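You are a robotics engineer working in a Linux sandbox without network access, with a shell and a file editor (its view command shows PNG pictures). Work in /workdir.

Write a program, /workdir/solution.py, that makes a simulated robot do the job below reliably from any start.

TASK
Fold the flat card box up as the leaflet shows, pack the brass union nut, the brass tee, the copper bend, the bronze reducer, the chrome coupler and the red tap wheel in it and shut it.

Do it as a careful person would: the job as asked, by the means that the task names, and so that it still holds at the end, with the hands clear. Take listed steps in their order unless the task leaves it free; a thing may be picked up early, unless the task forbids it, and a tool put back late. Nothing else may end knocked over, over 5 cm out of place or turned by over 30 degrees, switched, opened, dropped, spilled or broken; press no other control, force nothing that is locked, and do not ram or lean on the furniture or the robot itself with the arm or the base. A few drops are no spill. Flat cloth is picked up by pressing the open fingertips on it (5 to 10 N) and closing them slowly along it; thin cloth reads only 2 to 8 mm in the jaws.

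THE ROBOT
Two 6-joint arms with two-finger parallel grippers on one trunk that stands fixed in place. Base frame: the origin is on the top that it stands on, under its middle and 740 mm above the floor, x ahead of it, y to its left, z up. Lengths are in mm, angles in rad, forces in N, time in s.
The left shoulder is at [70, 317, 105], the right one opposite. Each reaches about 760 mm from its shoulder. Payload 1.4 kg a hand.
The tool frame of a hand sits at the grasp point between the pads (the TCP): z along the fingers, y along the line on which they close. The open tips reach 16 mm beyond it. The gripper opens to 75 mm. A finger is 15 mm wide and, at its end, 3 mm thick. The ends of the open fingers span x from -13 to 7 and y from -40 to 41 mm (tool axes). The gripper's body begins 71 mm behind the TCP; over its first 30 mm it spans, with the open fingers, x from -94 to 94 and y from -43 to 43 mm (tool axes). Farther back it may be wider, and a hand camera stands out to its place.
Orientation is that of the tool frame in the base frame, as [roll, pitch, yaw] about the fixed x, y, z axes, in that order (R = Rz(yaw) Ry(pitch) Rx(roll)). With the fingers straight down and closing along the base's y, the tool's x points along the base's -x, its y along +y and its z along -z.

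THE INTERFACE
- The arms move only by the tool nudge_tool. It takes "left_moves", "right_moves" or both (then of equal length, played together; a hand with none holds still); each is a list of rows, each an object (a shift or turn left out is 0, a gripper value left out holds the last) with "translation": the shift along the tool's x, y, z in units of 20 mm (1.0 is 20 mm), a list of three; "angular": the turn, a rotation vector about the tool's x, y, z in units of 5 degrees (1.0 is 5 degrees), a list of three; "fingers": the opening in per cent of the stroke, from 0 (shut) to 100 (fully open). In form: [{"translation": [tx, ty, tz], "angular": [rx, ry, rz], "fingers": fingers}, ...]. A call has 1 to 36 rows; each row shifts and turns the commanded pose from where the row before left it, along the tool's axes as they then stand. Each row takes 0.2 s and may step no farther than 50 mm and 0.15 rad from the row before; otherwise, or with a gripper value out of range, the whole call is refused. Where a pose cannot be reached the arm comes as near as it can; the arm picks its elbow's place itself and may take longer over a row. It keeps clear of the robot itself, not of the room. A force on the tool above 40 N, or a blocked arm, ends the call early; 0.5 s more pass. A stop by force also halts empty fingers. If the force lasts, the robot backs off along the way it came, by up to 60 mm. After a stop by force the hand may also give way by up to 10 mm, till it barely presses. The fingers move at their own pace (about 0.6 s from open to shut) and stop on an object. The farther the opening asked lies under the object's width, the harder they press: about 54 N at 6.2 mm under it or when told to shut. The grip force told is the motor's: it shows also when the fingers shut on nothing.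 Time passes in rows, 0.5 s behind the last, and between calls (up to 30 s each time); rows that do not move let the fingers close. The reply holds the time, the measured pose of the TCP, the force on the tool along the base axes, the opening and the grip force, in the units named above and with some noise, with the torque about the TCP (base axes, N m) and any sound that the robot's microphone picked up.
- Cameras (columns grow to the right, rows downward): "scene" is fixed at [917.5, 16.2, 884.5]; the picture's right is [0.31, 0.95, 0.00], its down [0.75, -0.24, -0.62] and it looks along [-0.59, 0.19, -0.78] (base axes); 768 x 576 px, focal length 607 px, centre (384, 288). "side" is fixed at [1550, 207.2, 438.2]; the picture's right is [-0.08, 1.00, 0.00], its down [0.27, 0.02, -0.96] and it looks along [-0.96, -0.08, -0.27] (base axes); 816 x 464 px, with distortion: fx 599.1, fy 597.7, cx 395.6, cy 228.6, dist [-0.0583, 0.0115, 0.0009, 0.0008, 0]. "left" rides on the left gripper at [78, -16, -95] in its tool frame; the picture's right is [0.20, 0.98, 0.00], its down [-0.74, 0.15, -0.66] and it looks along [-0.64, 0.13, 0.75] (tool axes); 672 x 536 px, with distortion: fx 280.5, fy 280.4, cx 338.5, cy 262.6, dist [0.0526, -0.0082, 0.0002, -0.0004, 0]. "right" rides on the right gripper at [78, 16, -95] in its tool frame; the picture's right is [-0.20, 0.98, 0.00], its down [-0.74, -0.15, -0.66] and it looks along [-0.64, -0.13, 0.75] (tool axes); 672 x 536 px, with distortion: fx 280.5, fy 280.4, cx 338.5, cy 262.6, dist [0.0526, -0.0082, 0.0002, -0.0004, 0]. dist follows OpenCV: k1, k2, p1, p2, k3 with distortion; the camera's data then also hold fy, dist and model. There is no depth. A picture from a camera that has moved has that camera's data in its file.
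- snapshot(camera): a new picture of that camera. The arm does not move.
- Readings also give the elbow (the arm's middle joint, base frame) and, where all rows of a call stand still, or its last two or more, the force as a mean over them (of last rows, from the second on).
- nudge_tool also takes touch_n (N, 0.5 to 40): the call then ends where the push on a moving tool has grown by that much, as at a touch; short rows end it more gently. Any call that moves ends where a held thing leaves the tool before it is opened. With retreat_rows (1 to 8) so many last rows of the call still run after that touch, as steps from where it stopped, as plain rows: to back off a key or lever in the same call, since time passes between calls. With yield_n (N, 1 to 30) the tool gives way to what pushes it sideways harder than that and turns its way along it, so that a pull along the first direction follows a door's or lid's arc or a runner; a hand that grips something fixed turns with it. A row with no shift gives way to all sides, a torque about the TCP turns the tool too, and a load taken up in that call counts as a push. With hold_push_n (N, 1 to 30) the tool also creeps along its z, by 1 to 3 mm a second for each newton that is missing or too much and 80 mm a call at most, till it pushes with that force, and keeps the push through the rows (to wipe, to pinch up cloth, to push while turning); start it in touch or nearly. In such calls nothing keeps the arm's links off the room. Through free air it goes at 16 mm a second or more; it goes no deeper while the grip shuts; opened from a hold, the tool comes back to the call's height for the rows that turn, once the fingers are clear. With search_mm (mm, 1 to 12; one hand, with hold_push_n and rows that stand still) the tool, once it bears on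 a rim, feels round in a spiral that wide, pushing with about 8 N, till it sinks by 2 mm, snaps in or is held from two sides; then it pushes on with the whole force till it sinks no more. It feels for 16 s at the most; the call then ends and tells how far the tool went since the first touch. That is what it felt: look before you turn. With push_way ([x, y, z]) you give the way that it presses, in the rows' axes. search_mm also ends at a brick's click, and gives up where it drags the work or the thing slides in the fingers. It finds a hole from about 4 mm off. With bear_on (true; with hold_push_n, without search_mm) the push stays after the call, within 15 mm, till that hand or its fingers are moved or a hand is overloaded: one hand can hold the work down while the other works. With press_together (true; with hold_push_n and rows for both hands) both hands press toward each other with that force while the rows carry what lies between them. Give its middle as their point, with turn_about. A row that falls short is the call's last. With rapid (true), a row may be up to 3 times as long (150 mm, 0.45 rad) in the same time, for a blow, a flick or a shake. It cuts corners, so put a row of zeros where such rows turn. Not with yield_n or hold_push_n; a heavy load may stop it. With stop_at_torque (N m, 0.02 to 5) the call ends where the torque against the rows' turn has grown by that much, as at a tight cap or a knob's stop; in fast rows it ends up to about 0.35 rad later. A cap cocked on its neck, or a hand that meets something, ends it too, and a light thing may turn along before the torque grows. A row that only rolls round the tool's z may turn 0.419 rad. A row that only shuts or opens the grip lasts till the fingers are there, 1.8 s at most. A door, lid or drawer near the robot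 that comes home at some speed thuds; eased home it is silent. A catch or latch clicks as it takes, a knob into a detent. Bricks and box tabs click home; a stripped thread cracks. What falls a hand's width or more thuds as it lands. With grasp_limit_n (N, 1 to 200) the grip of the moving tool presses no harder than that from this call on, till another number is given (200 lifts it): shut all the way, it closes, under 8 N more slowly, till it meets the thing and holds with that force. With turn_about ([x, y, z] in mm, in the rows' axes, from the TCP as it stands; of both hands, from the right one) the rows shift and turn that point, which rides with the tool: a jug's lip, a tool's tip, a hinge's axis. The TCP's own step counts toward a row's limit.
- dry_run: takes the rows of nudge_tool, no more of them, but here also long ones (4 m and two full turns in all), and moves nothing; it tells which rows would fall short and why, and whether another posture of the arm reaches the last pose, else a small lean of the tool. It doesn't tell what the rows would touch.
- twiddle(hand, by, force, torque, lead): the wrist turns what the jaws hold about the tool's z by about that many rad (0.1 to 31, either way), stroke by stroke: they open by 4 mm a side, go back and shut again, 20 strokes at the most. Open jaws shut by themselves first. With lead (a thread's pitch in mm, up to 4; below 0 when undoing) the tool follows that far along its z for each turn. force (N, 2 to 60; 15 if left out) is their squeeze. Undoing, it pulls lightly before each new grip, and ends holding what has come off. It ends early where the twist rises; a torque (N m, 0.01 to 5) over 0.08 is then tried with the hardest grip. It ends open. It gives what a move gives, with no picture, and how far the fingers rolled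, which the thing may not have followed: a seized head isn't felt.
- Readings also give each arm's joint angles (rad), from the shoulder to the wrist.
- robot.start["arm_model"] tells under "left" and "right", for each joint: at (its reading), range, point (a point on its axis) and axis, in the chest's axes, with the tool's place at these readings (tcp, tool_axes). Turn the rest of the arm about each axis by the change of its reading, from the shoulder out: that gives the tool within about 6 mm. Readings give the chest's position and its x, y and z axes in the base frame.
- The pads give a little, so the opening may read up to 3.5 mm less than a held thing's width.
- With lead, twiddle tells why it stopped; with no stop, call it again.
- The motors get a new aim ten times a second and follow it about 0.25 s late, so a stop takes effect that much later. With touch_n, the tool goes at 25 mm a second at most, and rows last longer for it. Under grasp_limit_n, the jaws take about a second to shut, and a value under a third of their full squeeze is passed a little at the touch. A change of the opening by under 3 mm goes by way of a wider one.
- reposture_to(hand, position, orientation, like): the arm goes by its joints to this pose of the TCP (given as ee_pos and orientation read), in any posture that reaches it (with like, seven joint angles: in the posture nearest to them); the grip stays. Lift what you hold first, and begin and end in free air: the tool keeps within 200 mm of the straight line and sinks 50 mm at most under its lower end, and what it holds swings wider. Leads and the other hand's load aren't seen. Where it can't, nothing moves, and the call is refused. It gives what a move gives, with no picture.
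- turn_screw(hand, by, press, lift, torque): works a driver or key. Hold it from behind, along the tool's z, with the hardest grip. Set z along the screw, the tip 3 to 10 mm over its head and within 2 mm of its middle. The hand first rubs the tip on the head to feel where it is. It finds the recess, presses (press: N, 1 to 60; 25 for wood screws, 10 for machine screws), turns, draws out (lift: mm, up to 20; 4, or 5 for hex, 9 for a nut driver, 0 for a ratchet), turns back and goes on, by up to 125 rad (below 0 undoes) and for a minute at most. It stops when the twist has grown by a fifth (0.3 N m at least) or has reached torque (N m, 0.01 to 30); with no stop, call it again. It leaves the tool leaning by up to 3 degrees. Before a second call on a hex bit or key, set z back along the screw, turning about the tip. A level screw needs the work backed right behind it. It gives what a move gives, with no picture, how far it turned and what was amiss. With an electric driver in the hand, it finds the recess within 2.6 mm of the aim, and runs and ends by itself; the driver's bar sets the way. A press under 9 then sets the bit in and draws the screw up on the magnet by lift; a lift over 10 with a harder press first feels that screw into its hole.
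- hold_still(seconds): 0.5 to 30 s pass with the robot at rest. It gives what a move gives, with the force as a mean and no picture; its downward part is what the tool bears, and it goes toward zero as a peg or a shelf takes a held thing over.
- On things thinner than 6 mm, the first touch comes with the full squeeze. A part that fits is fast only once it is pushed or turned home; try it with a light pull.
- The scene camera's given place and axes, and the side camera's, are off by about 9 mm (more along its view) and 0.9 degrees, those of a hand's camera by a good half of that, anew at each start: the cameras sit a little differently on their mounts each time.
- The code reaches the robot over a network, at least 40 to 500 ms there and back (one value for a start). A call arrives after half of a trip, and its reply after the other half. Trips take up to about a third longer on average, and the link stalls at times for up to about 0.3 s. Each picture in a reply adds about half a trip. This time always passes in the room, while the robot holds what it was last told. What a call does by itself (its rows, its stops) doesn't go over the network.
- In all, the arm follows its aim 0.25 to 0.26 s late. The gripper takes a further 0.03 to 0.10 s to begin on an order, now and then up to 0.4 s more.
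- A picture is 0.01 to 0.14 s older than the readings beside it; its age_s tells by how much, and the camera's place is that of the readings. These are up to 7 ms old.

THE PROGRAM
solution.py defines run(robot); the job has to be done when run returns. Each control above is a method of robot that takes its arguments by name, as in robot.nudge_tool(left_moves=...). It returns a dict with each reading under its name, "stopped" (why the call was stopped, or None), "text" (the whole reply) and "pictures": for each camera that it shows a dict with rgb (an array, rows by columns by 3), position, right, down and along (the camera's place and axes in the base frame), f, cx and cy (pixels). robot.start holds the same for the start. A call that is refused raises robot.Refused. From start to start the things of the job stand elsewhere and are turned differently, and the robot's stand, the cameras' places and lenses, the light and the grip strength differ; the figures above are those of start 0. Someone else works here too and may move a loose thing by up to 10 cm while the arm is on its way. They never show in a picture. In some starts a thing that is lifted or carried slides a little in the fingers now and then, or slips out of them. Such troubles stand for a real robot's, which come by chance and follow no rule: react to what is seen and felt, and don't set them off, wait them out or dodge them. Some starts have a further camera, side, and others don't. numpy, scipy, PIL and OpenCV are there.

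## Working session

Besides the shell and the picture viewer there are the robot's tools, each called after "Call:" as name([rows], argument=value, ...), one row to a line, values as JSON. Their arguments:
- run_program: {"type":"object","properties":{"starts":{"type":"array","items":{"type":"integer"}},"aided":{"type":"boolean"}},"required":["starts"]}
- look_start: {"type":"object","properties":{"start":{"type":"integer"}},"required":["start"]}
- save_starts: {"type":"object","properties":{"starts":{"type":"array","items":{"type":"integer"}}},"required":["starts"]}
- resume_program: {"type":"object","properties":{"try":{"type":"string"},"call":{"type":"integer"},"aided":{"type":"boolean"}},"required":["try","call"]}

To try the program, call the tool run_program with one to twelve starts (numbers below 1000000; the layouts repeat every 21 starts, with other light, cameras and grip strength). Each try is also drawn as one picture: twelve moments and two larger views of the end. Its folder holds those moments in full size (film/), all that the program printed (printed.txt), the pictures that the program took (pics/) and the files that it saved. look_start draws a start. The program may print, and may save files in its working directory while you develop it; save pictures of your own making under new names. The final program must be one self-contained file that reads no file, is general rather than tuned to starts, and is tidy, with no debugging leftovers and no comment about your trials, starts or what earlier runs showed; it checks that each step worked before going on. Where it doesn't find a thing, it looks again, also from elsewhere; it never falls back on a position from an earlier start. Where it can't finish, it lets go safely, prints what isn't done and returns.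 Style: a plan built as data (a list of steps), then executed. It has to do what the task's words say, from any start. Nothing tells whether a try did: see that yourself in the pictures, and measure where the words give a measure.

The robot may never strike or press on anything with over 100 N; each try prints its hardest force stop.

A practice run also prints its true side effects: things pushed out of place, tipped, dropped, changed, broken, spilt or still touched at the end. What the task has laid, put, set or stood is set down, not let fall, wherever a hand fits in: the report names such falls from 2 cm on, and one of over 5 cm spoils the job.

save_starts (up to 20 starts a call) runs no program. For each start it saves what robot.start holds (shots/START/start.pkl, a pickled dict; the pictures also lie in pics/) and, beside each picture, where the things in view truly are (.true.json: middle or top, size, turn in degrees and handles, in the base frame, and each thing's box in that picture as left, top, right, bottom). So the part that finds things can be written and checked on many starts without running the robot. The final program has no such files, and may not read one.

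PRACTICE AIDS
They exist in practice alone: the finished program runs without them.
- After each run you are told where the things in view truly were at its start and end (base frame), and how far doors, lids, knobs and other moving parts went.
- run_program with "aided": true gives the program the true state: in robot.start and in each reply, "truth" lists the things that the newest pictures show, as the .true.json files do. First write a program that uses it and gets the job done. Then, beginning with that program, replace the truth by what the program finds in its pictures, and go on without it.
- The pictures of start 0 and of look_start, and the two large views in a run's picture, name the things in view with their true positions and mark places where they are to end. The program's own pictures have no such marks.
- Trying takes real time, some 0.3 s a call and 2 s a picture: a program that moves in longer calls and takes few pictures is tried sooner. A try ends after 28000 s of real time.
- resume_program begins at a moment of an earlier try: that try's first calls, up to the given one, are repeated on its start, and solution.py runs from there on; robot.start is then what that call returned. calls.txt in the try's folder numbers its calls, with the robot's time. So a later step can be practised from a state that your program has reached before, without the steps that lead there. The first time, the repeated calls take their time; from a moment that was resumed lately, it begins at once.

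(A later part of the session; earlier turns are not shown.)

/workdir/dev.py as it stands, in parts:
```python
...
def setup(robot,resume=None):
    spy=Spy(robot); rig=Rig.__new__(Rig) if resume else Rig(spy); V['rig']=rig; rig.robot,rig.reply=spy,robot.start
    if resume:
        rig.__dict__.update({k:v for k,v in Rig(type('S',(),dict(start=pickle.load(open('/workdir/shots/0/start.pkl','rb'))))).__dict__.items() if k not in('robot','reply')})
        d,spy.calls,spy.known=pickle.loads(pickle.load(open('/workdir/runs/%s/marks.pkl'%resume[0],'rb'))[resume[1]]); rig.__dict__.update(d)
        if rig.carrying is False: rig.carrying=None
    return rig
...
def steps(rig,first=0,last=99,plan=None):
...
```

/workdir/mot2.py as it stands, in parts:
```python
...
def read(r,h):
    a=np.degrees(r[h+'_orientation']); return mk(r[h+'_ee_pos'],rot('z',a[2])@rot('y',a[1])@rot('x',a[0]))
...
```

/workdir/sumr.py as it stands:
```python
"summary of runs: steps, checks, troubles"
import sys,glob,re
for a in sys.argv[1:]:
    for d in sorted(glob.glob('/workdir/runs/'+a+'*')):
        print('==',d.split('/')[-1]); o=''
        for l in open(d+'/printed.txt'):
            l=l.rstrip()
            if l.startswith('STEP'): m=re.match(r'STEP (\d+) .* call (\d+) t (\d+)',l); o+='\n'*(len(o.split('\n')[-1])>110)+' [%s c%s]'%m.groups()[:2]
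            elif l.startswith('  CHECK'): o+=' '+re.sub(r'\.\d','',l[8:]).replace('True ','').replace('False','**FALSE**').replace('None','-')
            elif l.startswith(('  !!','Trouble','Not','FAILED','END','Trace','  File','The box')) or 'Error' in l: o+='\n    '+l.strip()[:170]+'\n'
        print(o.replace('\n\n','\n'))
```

```bash
cd /workdir; cat > full.py <<'E'
import sys; sys.path.insert(0,'/workdir')
from dev import *
def run(robot):
    V['lenient']=False
    keep=sys.stdout; sys.stdout=open('dev.txt','w',buffering=1)
    try: steps(setup(robot))
    finally: sys.stdout=keep
    print(open('dev.txt').read().strip().split('\n')[-1])
E
sed -i "s#open(d+'/printed.txt')#open(d+'/dev.txt' if os.path.exists(d+'/dev.txt') else d+'/printed.txt')#; s/^import sys,glob,re/import sys,glob,re,os/" sumr.py; python3 build.py; cp full.py solution.py; cat src/y_plan.py src/x_recover.py src/l_shut.py src/e_rig.py
```

```text
# ---------------------------------------------------------------- the plan

Step = namedtuple("Step", "text action check")


def doing(function, *arguments):
    return lambda rig: function(rig, *arguments)


def showing(places, creases):
    return doing(creases_stand, places, creases)


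def side_steps(side):
    places = [side + " flank", side + " corner", "scene"]
    return [Step(f"raise the {side} side", doing(raise_side, side), showing(places, {side + " side": (68, 79, 110)}))]


def ear_steps(side):
    places = [side + " flank", side + " corner", "scene"]
    return [
        Step(f"fold in the {side} back ear", doing(fold_ear, side, 1),
             showing(places, {side + " side": (50, 68, 110), side + " back ear": (86, 98, 130)})),
        Step(f"fold in the {side} front ear", doing(fold_ear, side, -1),
             showing(places, {side + " side": (50, 68, 110), side + " front ear": (60, 80, 110)})),
        Step(f"set the {side} side upright", doing(straighten_side, side), showing(places, {side + " side": (70, 80, 110)})),
    ]


FRONT = ["left corner", "left flank", "scene"]
LID = ["left, scene", "by the lid", "right corner"]
PLAN = [
    Step("find the box", find_blank, doing(measured, 1)),
    Step("slide it to the table's edge", bring_to_edge, at_edge),
    Step("measure the arms against it", measure_arms, doing(measured, 2)),
    *side_steps("left"), *side_steps("right"), *ear_steps("right"), *ear_steps("left"),
    Step("raise the front wall", raise_front, showing(FRONT, {"front wall": (33, 48, 75)})),
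    Step("fold the wall's top over", crease_wall_top, showing(FRONT, {"front wall": (20, 42, 75), "wall top": (38, 52, 90)})),
    Step("fold the inner wall down", fold_inner_wall, inner_wall_down),
    Step("press its tabs into the slots", seat_tabs, front_locked),
    Step("raise the back wall and the lid", doing(lift_lid, (112, 229), 94), showing(LID, {"back wall": (24, 39, 50)})),
    Step("fold in the right wing", doing(crease_wing, "right"), showing(LID, {"back wall": (16, 29, 42), "right wing": (60, 78, 130)})),
    Step("fold in the left wing", doing(crease_wing, "left"), showing(LID, {"back wall": (16, 28, 42), "left wing": (60, 78, 130)})),
    Step("fold in the flap", crease_flap, showing(LID, {"back wall": (0, 16, 40), "flap": (44, 58, 85)})),
    Step("set the right wing upright", doing(press_wing, "right"), showing(LID, {"back wall": (0, 7, 40), "right wing": (86, 93, 130)})),
    Step("set the left wing upright", doing(press_wing, "left"), showing(LID, {"back wall": (0, 6, 40), "left wing": (86, 93, 130)})),
    Step("raise the lid again", doing(lift_lid, (70, 243), 82), showing(LID, {"back wall": (18, 28, 44)})),
    *[Step(f"pack the {name}", doing(pack, name), doing(packed, [name])) for name in FITTINGS],
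    Step("see that all six are in the box", pack_the_rest, doing(packed, FITTINGS)),
    Step("swing the lid over", swing_lid, doing(lid_shows, ["over", "sprung back", "ajar"])),
    Step("tuck the flap in", tuck_flap, doing(lid_shows, ["tucked", "shut"])),
    Step("press the lid home", press_lid, doing(lid_shows, ["shut"])),
    Step("take the hands away", clear_hands, hands_clear),
]
TRIES = 4


def carry_out(rig, step):
    """Do a step till its check passes; whether it did."""
    for _ in range(TRIES):
        try:
            step.action(rig)
            if step.check(rig):
                return True
            print(f"Not yet done: {step.text}.")
        except Failed as trouble:
            print(f"Trouble in the step '{step.text}': {trouble}.")
            back_off(rig)
            with suppress(Failed):
                if step.check(rig):
                    return True
    return False


def run(robot):
    rig = Rig(robot)
    for index, step in enumerate(PLAN):
        if not carry_out(rig, step):
            let_go(rig)
            print("Not done:", "; ".join(step.text for step in PLAN[index:]) + ".")
            return
    print("The box is folded, packed and shut.")
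# ---------------------------------------------------------------- getting out of trouble

def back_off(rig):
    """Let go of the card and draw both hands out of the work; a fitting stays in the hand."""
    if rig.width("left") < 12:
        rig.carrying = None
    for hand in HANDS:
        tip, width = rig.at(hand), rig.width(hand)
        with suppress(Failed):
            if hand == "left" and rig.carrying is not None:
                rig.move(left=shift(z=max(70 - tip[2, 3], 0)) @ tip)
            elif tip[2, 3] < 150:
                rig.move(grip={hand: min(width + 16, 75) if width > 1 else 0}, squeeze=FULL_SQUEEZE, **{hand: tip})
                out = tip @ shift(z=-50)
                rig.move(step=15, **{hand: [out, shift(z=max(100 - out[2, 3], 10)) @ out]})
    rig.holder, rig.pinching = None, False


def let_go(rig):
    """Put a fitting back that is still in the hand, and take the hands away."""
    back_off(rig)
    with suppress(Failed):
        if rig.carrying is not None:
            place = inv(rig.box) @ rig.carrying
            rig.move(left=[shift(z=60) @ place, shift(z=12) @ place, place])
            rig.carrying = None
            back_off(rig)
        clear_hands(rig)


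def clear_hands(rig):
    for hand in HANDS:
        park(rig, hand, 60)


def hands_clear(rig):
    card = np.pad(apply(rig.box, card_points(rig.angles)), [(0, 0), (0, 1)])
    return all(gap(rig.balls(hand), card) > 20 for hand in HANDS)
# ---------------------------------------------------------------- shutting the box

ON_LID, ON_FLAP = leaning(0, -90, 36), leaning(0, 90, 12)
BY_FRONT_WALL = pose([0, -73, 41], leaning(0, 90, 45))
LID_STATES = {                  # the angles of back wall, lid and flap
    "open": (25, 6, 55), "fallen back": (46, 12, 55), "upright": (75, 42, 50), "over": (90, 54, 55),
    "sprung back": (80, 62, 35), "ajar": (89, 75, 42), "flap outside": (90, 83, 38),
    "tucked": (90, 83, 96), "shut": (89, 92, 88),
}


def swung(angle):
    """The lid's pose when it and the back wall have together come round by that angle; 180 is shut."""
    return panel_poses({"back wall": min(angle, 90), "lid": max(angle - 90, 0)})["lid"]


def hooking(angle):
    """The left fingers lie under the lid's far edge."""
    R = leaning(0, -90, np.interp(angle, [0, 25], [52, 45]))
    tip = apply(swung(angle), [0, 243, 0]) + np.interp(angle, [0, 25], [0, 20]) * R[:, 2] + [0, 3, 0]
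    return pose(tip, R), np.array([0, -0.5, 0.3])


def pushing(angle, forward=0, moment=None, lift=0):
    """The left fingers press on the lid, in the end near its crease, where they also keep the box from sliding."""
    T, across, lever = swung(angle), -ON_LID[:, 1], np.interp(angle, [100, 140], [98, 68])
    contact = apply(T, [0, 114 + lever, 0]) if angle > 55 else apply(T, [0, 243, 0]) + 20 * ON_LID[:, 2] - 5 * across
    push = (moment or np.interp(angle, [25, 90, 100, 140], [50, 200, 275, 200])) / lever * T[:3, 2] - [0, forward, 0]
    push[2] -= np.interp(angle, [55, 70, 110, 130], [0, 1.2, 1.2, 0])
    return pose(contact + lift * UP - np.interp(angle, [140, 170], [3.5, -3.5]) * across, ON_LID), push


def tucking(y, z, force=0):
    """The shut right fingers push the flap backward."""
    return pose([0, y, z], ON_FLAP), np.array([0, force, 0])


def lid_shows(rig, wanted):
    """Whether the box fits the pictures best with its lid in one of the wanted states."""
    views = [rig.view(camera) for camera in ("scene", *HANDS)]
    for reach, twist in ((32, 4), (112, 20)):
        fits = []
        for state, angles in LID_STATES.items():
            angles = {**rig.angles, **dict(zip(("back wall", "lid", "flap"), angles))}
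            fits.append((*find_box(views, rig.box, angles, reach, twist, finest=0.9), angles, state))
        frame, quality, angles, state = max(fits, key=itemgetter(1))
        if quality > 0.22:
            rig.box, rig.angles = frame, angles
            return state in wanted
    return False


def swing_lid(rig):
    """The left hand brings the lid over and keeps it there, while the right steadies the box."""
    if rig.angles["back wall"] > 60:
        return bear_on_lid(rig)
    place_box(rig, FOR_SHUTTING)
    let_go_of_card(rig)
    first = max(rig.angles["back wall"] - 8, 1)
    behind = shift(y=35) @ hooking(first)[0]
    rig.travel("left", shift(z=70) @ behind, 0)
    keep_track(rig, HANDS)
    rig.move(left=behind)
    rig.travel("right", shift(0, -35, 8) @ BY_FRONT_WALL, 0)
    rig.move(step=10, right=BY_FRONT_WALL)
    rig.move(step=12, left=[hooking(a) for a in (first, 8, 16, 25, 35) if a >= first] + [pushing(45), pushing(55)])
    rig.move(step=12, left=[pushing(a) for a in (70, 80, 90, 100, 110, 120, 130, 135, 142)],
             right=(BY_FRONT_WALL, np.array([0, 2, 0])))
    rig.holder = "left"
    rig.move(step=20, right=[shift(0, -42, 10) @ BY_FRONT_WALL, tucking(-112, 72)])


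def bear_on_lid(rig):
    """Put the left fingers on a lid that already leans over the box, and the right ones before its flap."""
    if rig.holder != "left":
        now = min(rig.angles["back wall"] + rig.angles["lid"], 160)
        rig.travel("right", tucking(-120, 72)[0], 0)
        rig.travel("left", pushing(now)[0] @ shift(z=-50), 0)
        rig.move(step=10, left=[pushing(angle) for angle in (now, (now + 142) / 2, 142) if angle >= now])
        rig.holder = "left"


def tuck_flap(rig):
    """The right hand bends the flap till it drops in behind the front wall; the left holds against it."""
    bear_on_lid(rig)
    rig.move(step=8, left=pushing(144), right=tucking(-112, 72))
    for angle in (150, 156):
        sag = np.clip((rig.aim("left") - rig.at("left"))[2, 3], -5, 8)
        rig.move(step=5, left=pushing(angle, lift=sag))
    rig.move(step=4, left=[pushing(156, pull, lift=sag) for pull in (0, 0.5, 1.5, 2)],
             right=[tucking(-89, 72), tucking(-77, 63, 2.5), tucking(-65, 59, 4), tucking(-58, 58, 5)])
    rig.move(step=3, left=[pushing(164, 2, lift=sag), pushing(171, 2, 300, sag)], right=tucking(-58, 57, 5))
    rig.move(step=10, left=pushing(171, 0.5, 300, sag), right=tucking(-112, 72))


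def press_lid(rig):
    if rig.angles["flap"] < 80:
        tuck_flap(rig)
    bear_on_lid(rig)
    rig.move(step=3, left=pushing(180, 1, 750))
    rig.wait(4)
    rig.lift_off("left", 90)
    rig.holder = None
# ---------------------------------------------------------------- moving

NO_PUSH = np.zeros(3)
FULL_SQUEEZE = 200
FARTHEST_BACK = -0.6        # a shoulder that leans back more swings the elbow out behind the robot
TRUNK = np.array([(0, 0, 15, 55), (0, 0, 45, 55), (0, 0, 90, 42)] + [(-0.4 * t, 0, 90 + t, 28) for t in range(30, 400, 30)])


def gap(balls, others):
    return (cdist(balls[:, :3], others[:, :3]) - balls[:, 3:] - others[:, 3]).min()


class Rig:
    """The two arms and what is known of the box. Poses and pushes are given in the box frame."""

    def __init__(self, robot):
        self.robot, self.reply, self.sounds = robot, robot.start, ""
        self.arms = {hand: Arm(hand, robot.start) for hand in HANDS}
        self.scene = camera_pose(robot.start["pictures"]["scene"])
        self.box, self.table, self.angles = np.eye(4), None, {}
        self.sightings, self.placements, self.fittings, self.missed = [], [], {}, []
        self.holder, self.pinching = None, False
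        self.carrying = None        # the pose in which the left hand took the fitting that it holds

    def joints(self, hand):
        return np.array(self.reply[hand + "_joint angles"])[JOINTS]

    def width(self, hand):
        return self.reply[hand + "_gripper_width"]

    def at(self, hand):
        return inv(self.box) @ self.arms[hand].tip(self.joints(hand))

    def aim(self, hand):
        return inv(self.box) @ self.arms[hand].tip(self.arms[hand].goal)

    def balls(self, hand):
        return self.arms[hand].balls(self.joints(hand), self.width(hand))

    def call(self, tool, **arguments):
        reply = getattr(self.robot, tool)(**arguments)
        self.sounds += " ".join(re.findall(r"heard:.*", reply["text"]))
        if tool != "snapshot":
            self.reply = reply
        return reply

    def wait(self, seconds):
        self.call("hold_still", seconds=seconds)

    def view(self, camera):
        balls = np.vstack([TRUNK] + [self.balls(hand)[:-1 if hand == camera else None] for hand in HANDS])
        for _ in range(3):
            picture = self.call("snapshot", camera=camera)["pictures"][camera]
            if camera == "scene":
                return View(picture, self.scene, balls)
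            arm = self.arms[camera]
            creep = inv(reading(self.reply, camera) @ TIP @ arm.mount) @ camera_pose(picture)
            view = View(picture, arm.tip(self.joints(camera)) @ arm.true_mount() @ creep, balls)
            if norm(creep[:3, 3]) < 2.5:
                break
            self.wait(0.5)
        return view

    def resync(self):
        """After a stop the commanded poses are not known; command each arm to where it is."""
        for hand, arm in self.arms.items():
            arm.told = reading(self.reply, hand)
            with suppress(self.robot.Refused):
                self.call("reposture_to", hand=hand, position=self.reply[hand + "_ee_pos"],
                          orientation=self.reply[hand + "_orientation"], like=self.reply[hand + "_joint angles"])

    def play(self, paths, widths, squeeze=None):
        """Run lists of (joints, push) together; a width is an opening or a pair (from, to)."""
        count, done = max(map(len, paths.values()), default=0), 0
        for hand in paths:
            self.arms[hand].mind(self.joints(hand))
        while done < count:
            moves = {"grasp_limit_n": squeeze} if squeeze else {}
            for hand, path in paths.items():
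                moves[hand + "_moves"] = rows = []
                for i in range(done, min(done + 36, count)):
                    rows.append(self.arms[hand].row(*path[min(i, len(path) - 1)]))
                    if hand in widths:
                        rows[-1]["fingers"] = float(np.interp(i + 1, [0, count], np.resize(widths[hand], 2))) / 0.75
            try:
                text, stop = itemgetter("text", "stopped")(self.call("nudge_tool", **moves))
            except self.robot.Refused as refusal:
                text = stop = str(refusal)
            if not stop and "out of reach" not in text:
                done += 36
                continue
            self.resync()
            if "left the tool" not in text or self.carrying is not None:
                for hand, arm in self.arms.items():
                    arm.goal, arm.push = self.joints(hand), NO_PUSH
                raise Failed(stop or "an arm could not reach its pose")
            self.play({hand: [(arm.goal, arm.push)] * 3 for hand, arm in self.arms.items() if hand not in paths}, {})
            row = re.search(r"row (\d+)", text)
            done += (int(row[1]) if row else len(rows)) - 1
            count = max(count, done + 3)

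    def move(self, step=30, angle=0.1, grip=None, squeeze=None, **ways):
        """Move hands together in straight lines, each through a list of poses or (pose, push)."""
        lines = {}
        for hand, way in ways.items():
            way = [p if isinstance(p, tuple) else (p, NO_PUSH) for p in (way if isinstance(way, list) else [way])]
            lines[hand] = [(self.box @ self.aim(hand), self.arms[hand].push)]
            lines[hand] += [(self.box @ T, self.box[:3, :3] @ push) for T, push in way]
        paths = {hand: [] for hand in ways}
        for k in range(1, max(map(len, lines.values()))):
            legs = {hand: (line[min(k, len(line)) - 1], line[min(k, len(line) - 1)]) for hand, line in lines.items()}
            n = max(math.ceil(strides(A, B, step, angle) + norm(g - f) / 3 - 1e-6) for (A, f), (B, g) in legs.values())
            for hand, ((A, f), (B, g)) in legs.items():
                for t in np.linspace(0, 1, max(n, 1) + 1)[1:]:
                    paths[hand].append((self.arms[hand].solve(blend(A, B, t))[0], f + (g - f) * t))
        self.play(paths, grip or {}, squeeze)

    def follow(self, hand, stages, step, most):
        """Move through (pose, push) stages, and make up with so many newtons at most for what the hand lags."""
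        arm, R, extra = self.arms[hand], self.box[:3, :3], np.zeros(3)
        for T, push in stages:
            self.move(step=step, **{hand: (T, push + extra)})
            lag = (T - self.at(hand))[:3, 3]
            if norm(lag) > 22:
                raise Failed(f"the {hand} hand is stuck")
            extra = extra + 0.7 * arm.force_for(arm.goal, R @ lag) @ R
            extra *= most / max(norm(extra), most)

    def grip(self, hand, width):
        self.play({hand: [(self.arms[hand].goal, self.arms[hand].push)]}, {hand: width})

    def robot_gap(self, hand, balls):
        """The least room between an arm's balls and the trunk, the other arm or its own upper arm."""
        own = np.vstack([[*self.arms[hand].foot + 40 * UP, 45], balls[:9] + [0, 0, 0, 5]])
        return min(gap(balls, TRUNK), gap(balls, self.balls(OTHER[hand])) - 15, gap(balls[19:], own))

    def crowding(self, hand, path, width):
        """How much a path of the joints crowds the robot, the box and the table; 0 if it is clear."""
        card = np.pad(apply(self.box, card_points(self.angles)), [(0, 0), (0, 1)])
        total = 0
        for q in path:
            balls = self.arms[hand].balls(q, width)
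            gaps = [self.robot_gap(hand, balls), gap(balls, card)]
            if self.table is not None:
                _, inland, height = apply(inv(self.table), balls[19:, :3]).T
                gaps.append((np.hypot(np.minimum(inland, 0), np.maximum(height, 0)) - balls[19:, 3]).min() - 10)
            gaps.append(20 + 250 * (q[1] - FARTHEST_BACK))
            total += sum(max(20 - room, 0) ** 2 for room in gaps)
        return total

    def travel(self, hand, goal, width):
        """Swing a hand by its joints to a pose, by the way that keeps clearest of everything."""
        arm = self.arms[hand]
        start, end = arm.tip(arm.goal), self.box @ goal
        routes = [[]] + [[shift(z=up) @ start, shift(z=max(start[2, 3] + up - end[2, 3], 30)) @ end] for up in (40, 90)]
        routes += [[shift(z=up) @ start] for up in (40, 90)] + [[shift(z=up) @ end] for up in (50, 110)]
        routes += [[start @ shift(z=-50), end @ shift(z=-50)]]
        routes += [[pose([*start[:2, 3], high], start[:3, :3]), pose([*end[:2, 3], high], end[:3, :3])]
                   for high in (130, 180)]
        best = None
        for route in routes:
            path = [arm.goal]
            for T in route + [end]:
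                path += arm.swing(path[-1], arm.solve(T)[0])
            crowding = self.crowding(hand, path[1:-1], max(width, self.width(hand)) if len(path) < 6 else width)
            if best is None or crowding + 15 * len(path) < best[0]:
                best = crowding + 15 * len(path), path
            if crowding < 20:
                break
        self.play({hand: [(q, NO_PUSH) for q in best[1][1:]]}, {hand: width})

    def lift_off(self, hand, height=60):
        """Ease a hand's push and take it straight up."""
        self.move(**{hand: [self.aim(hand), shift(z=height) @ self.aim(hand)]})
```

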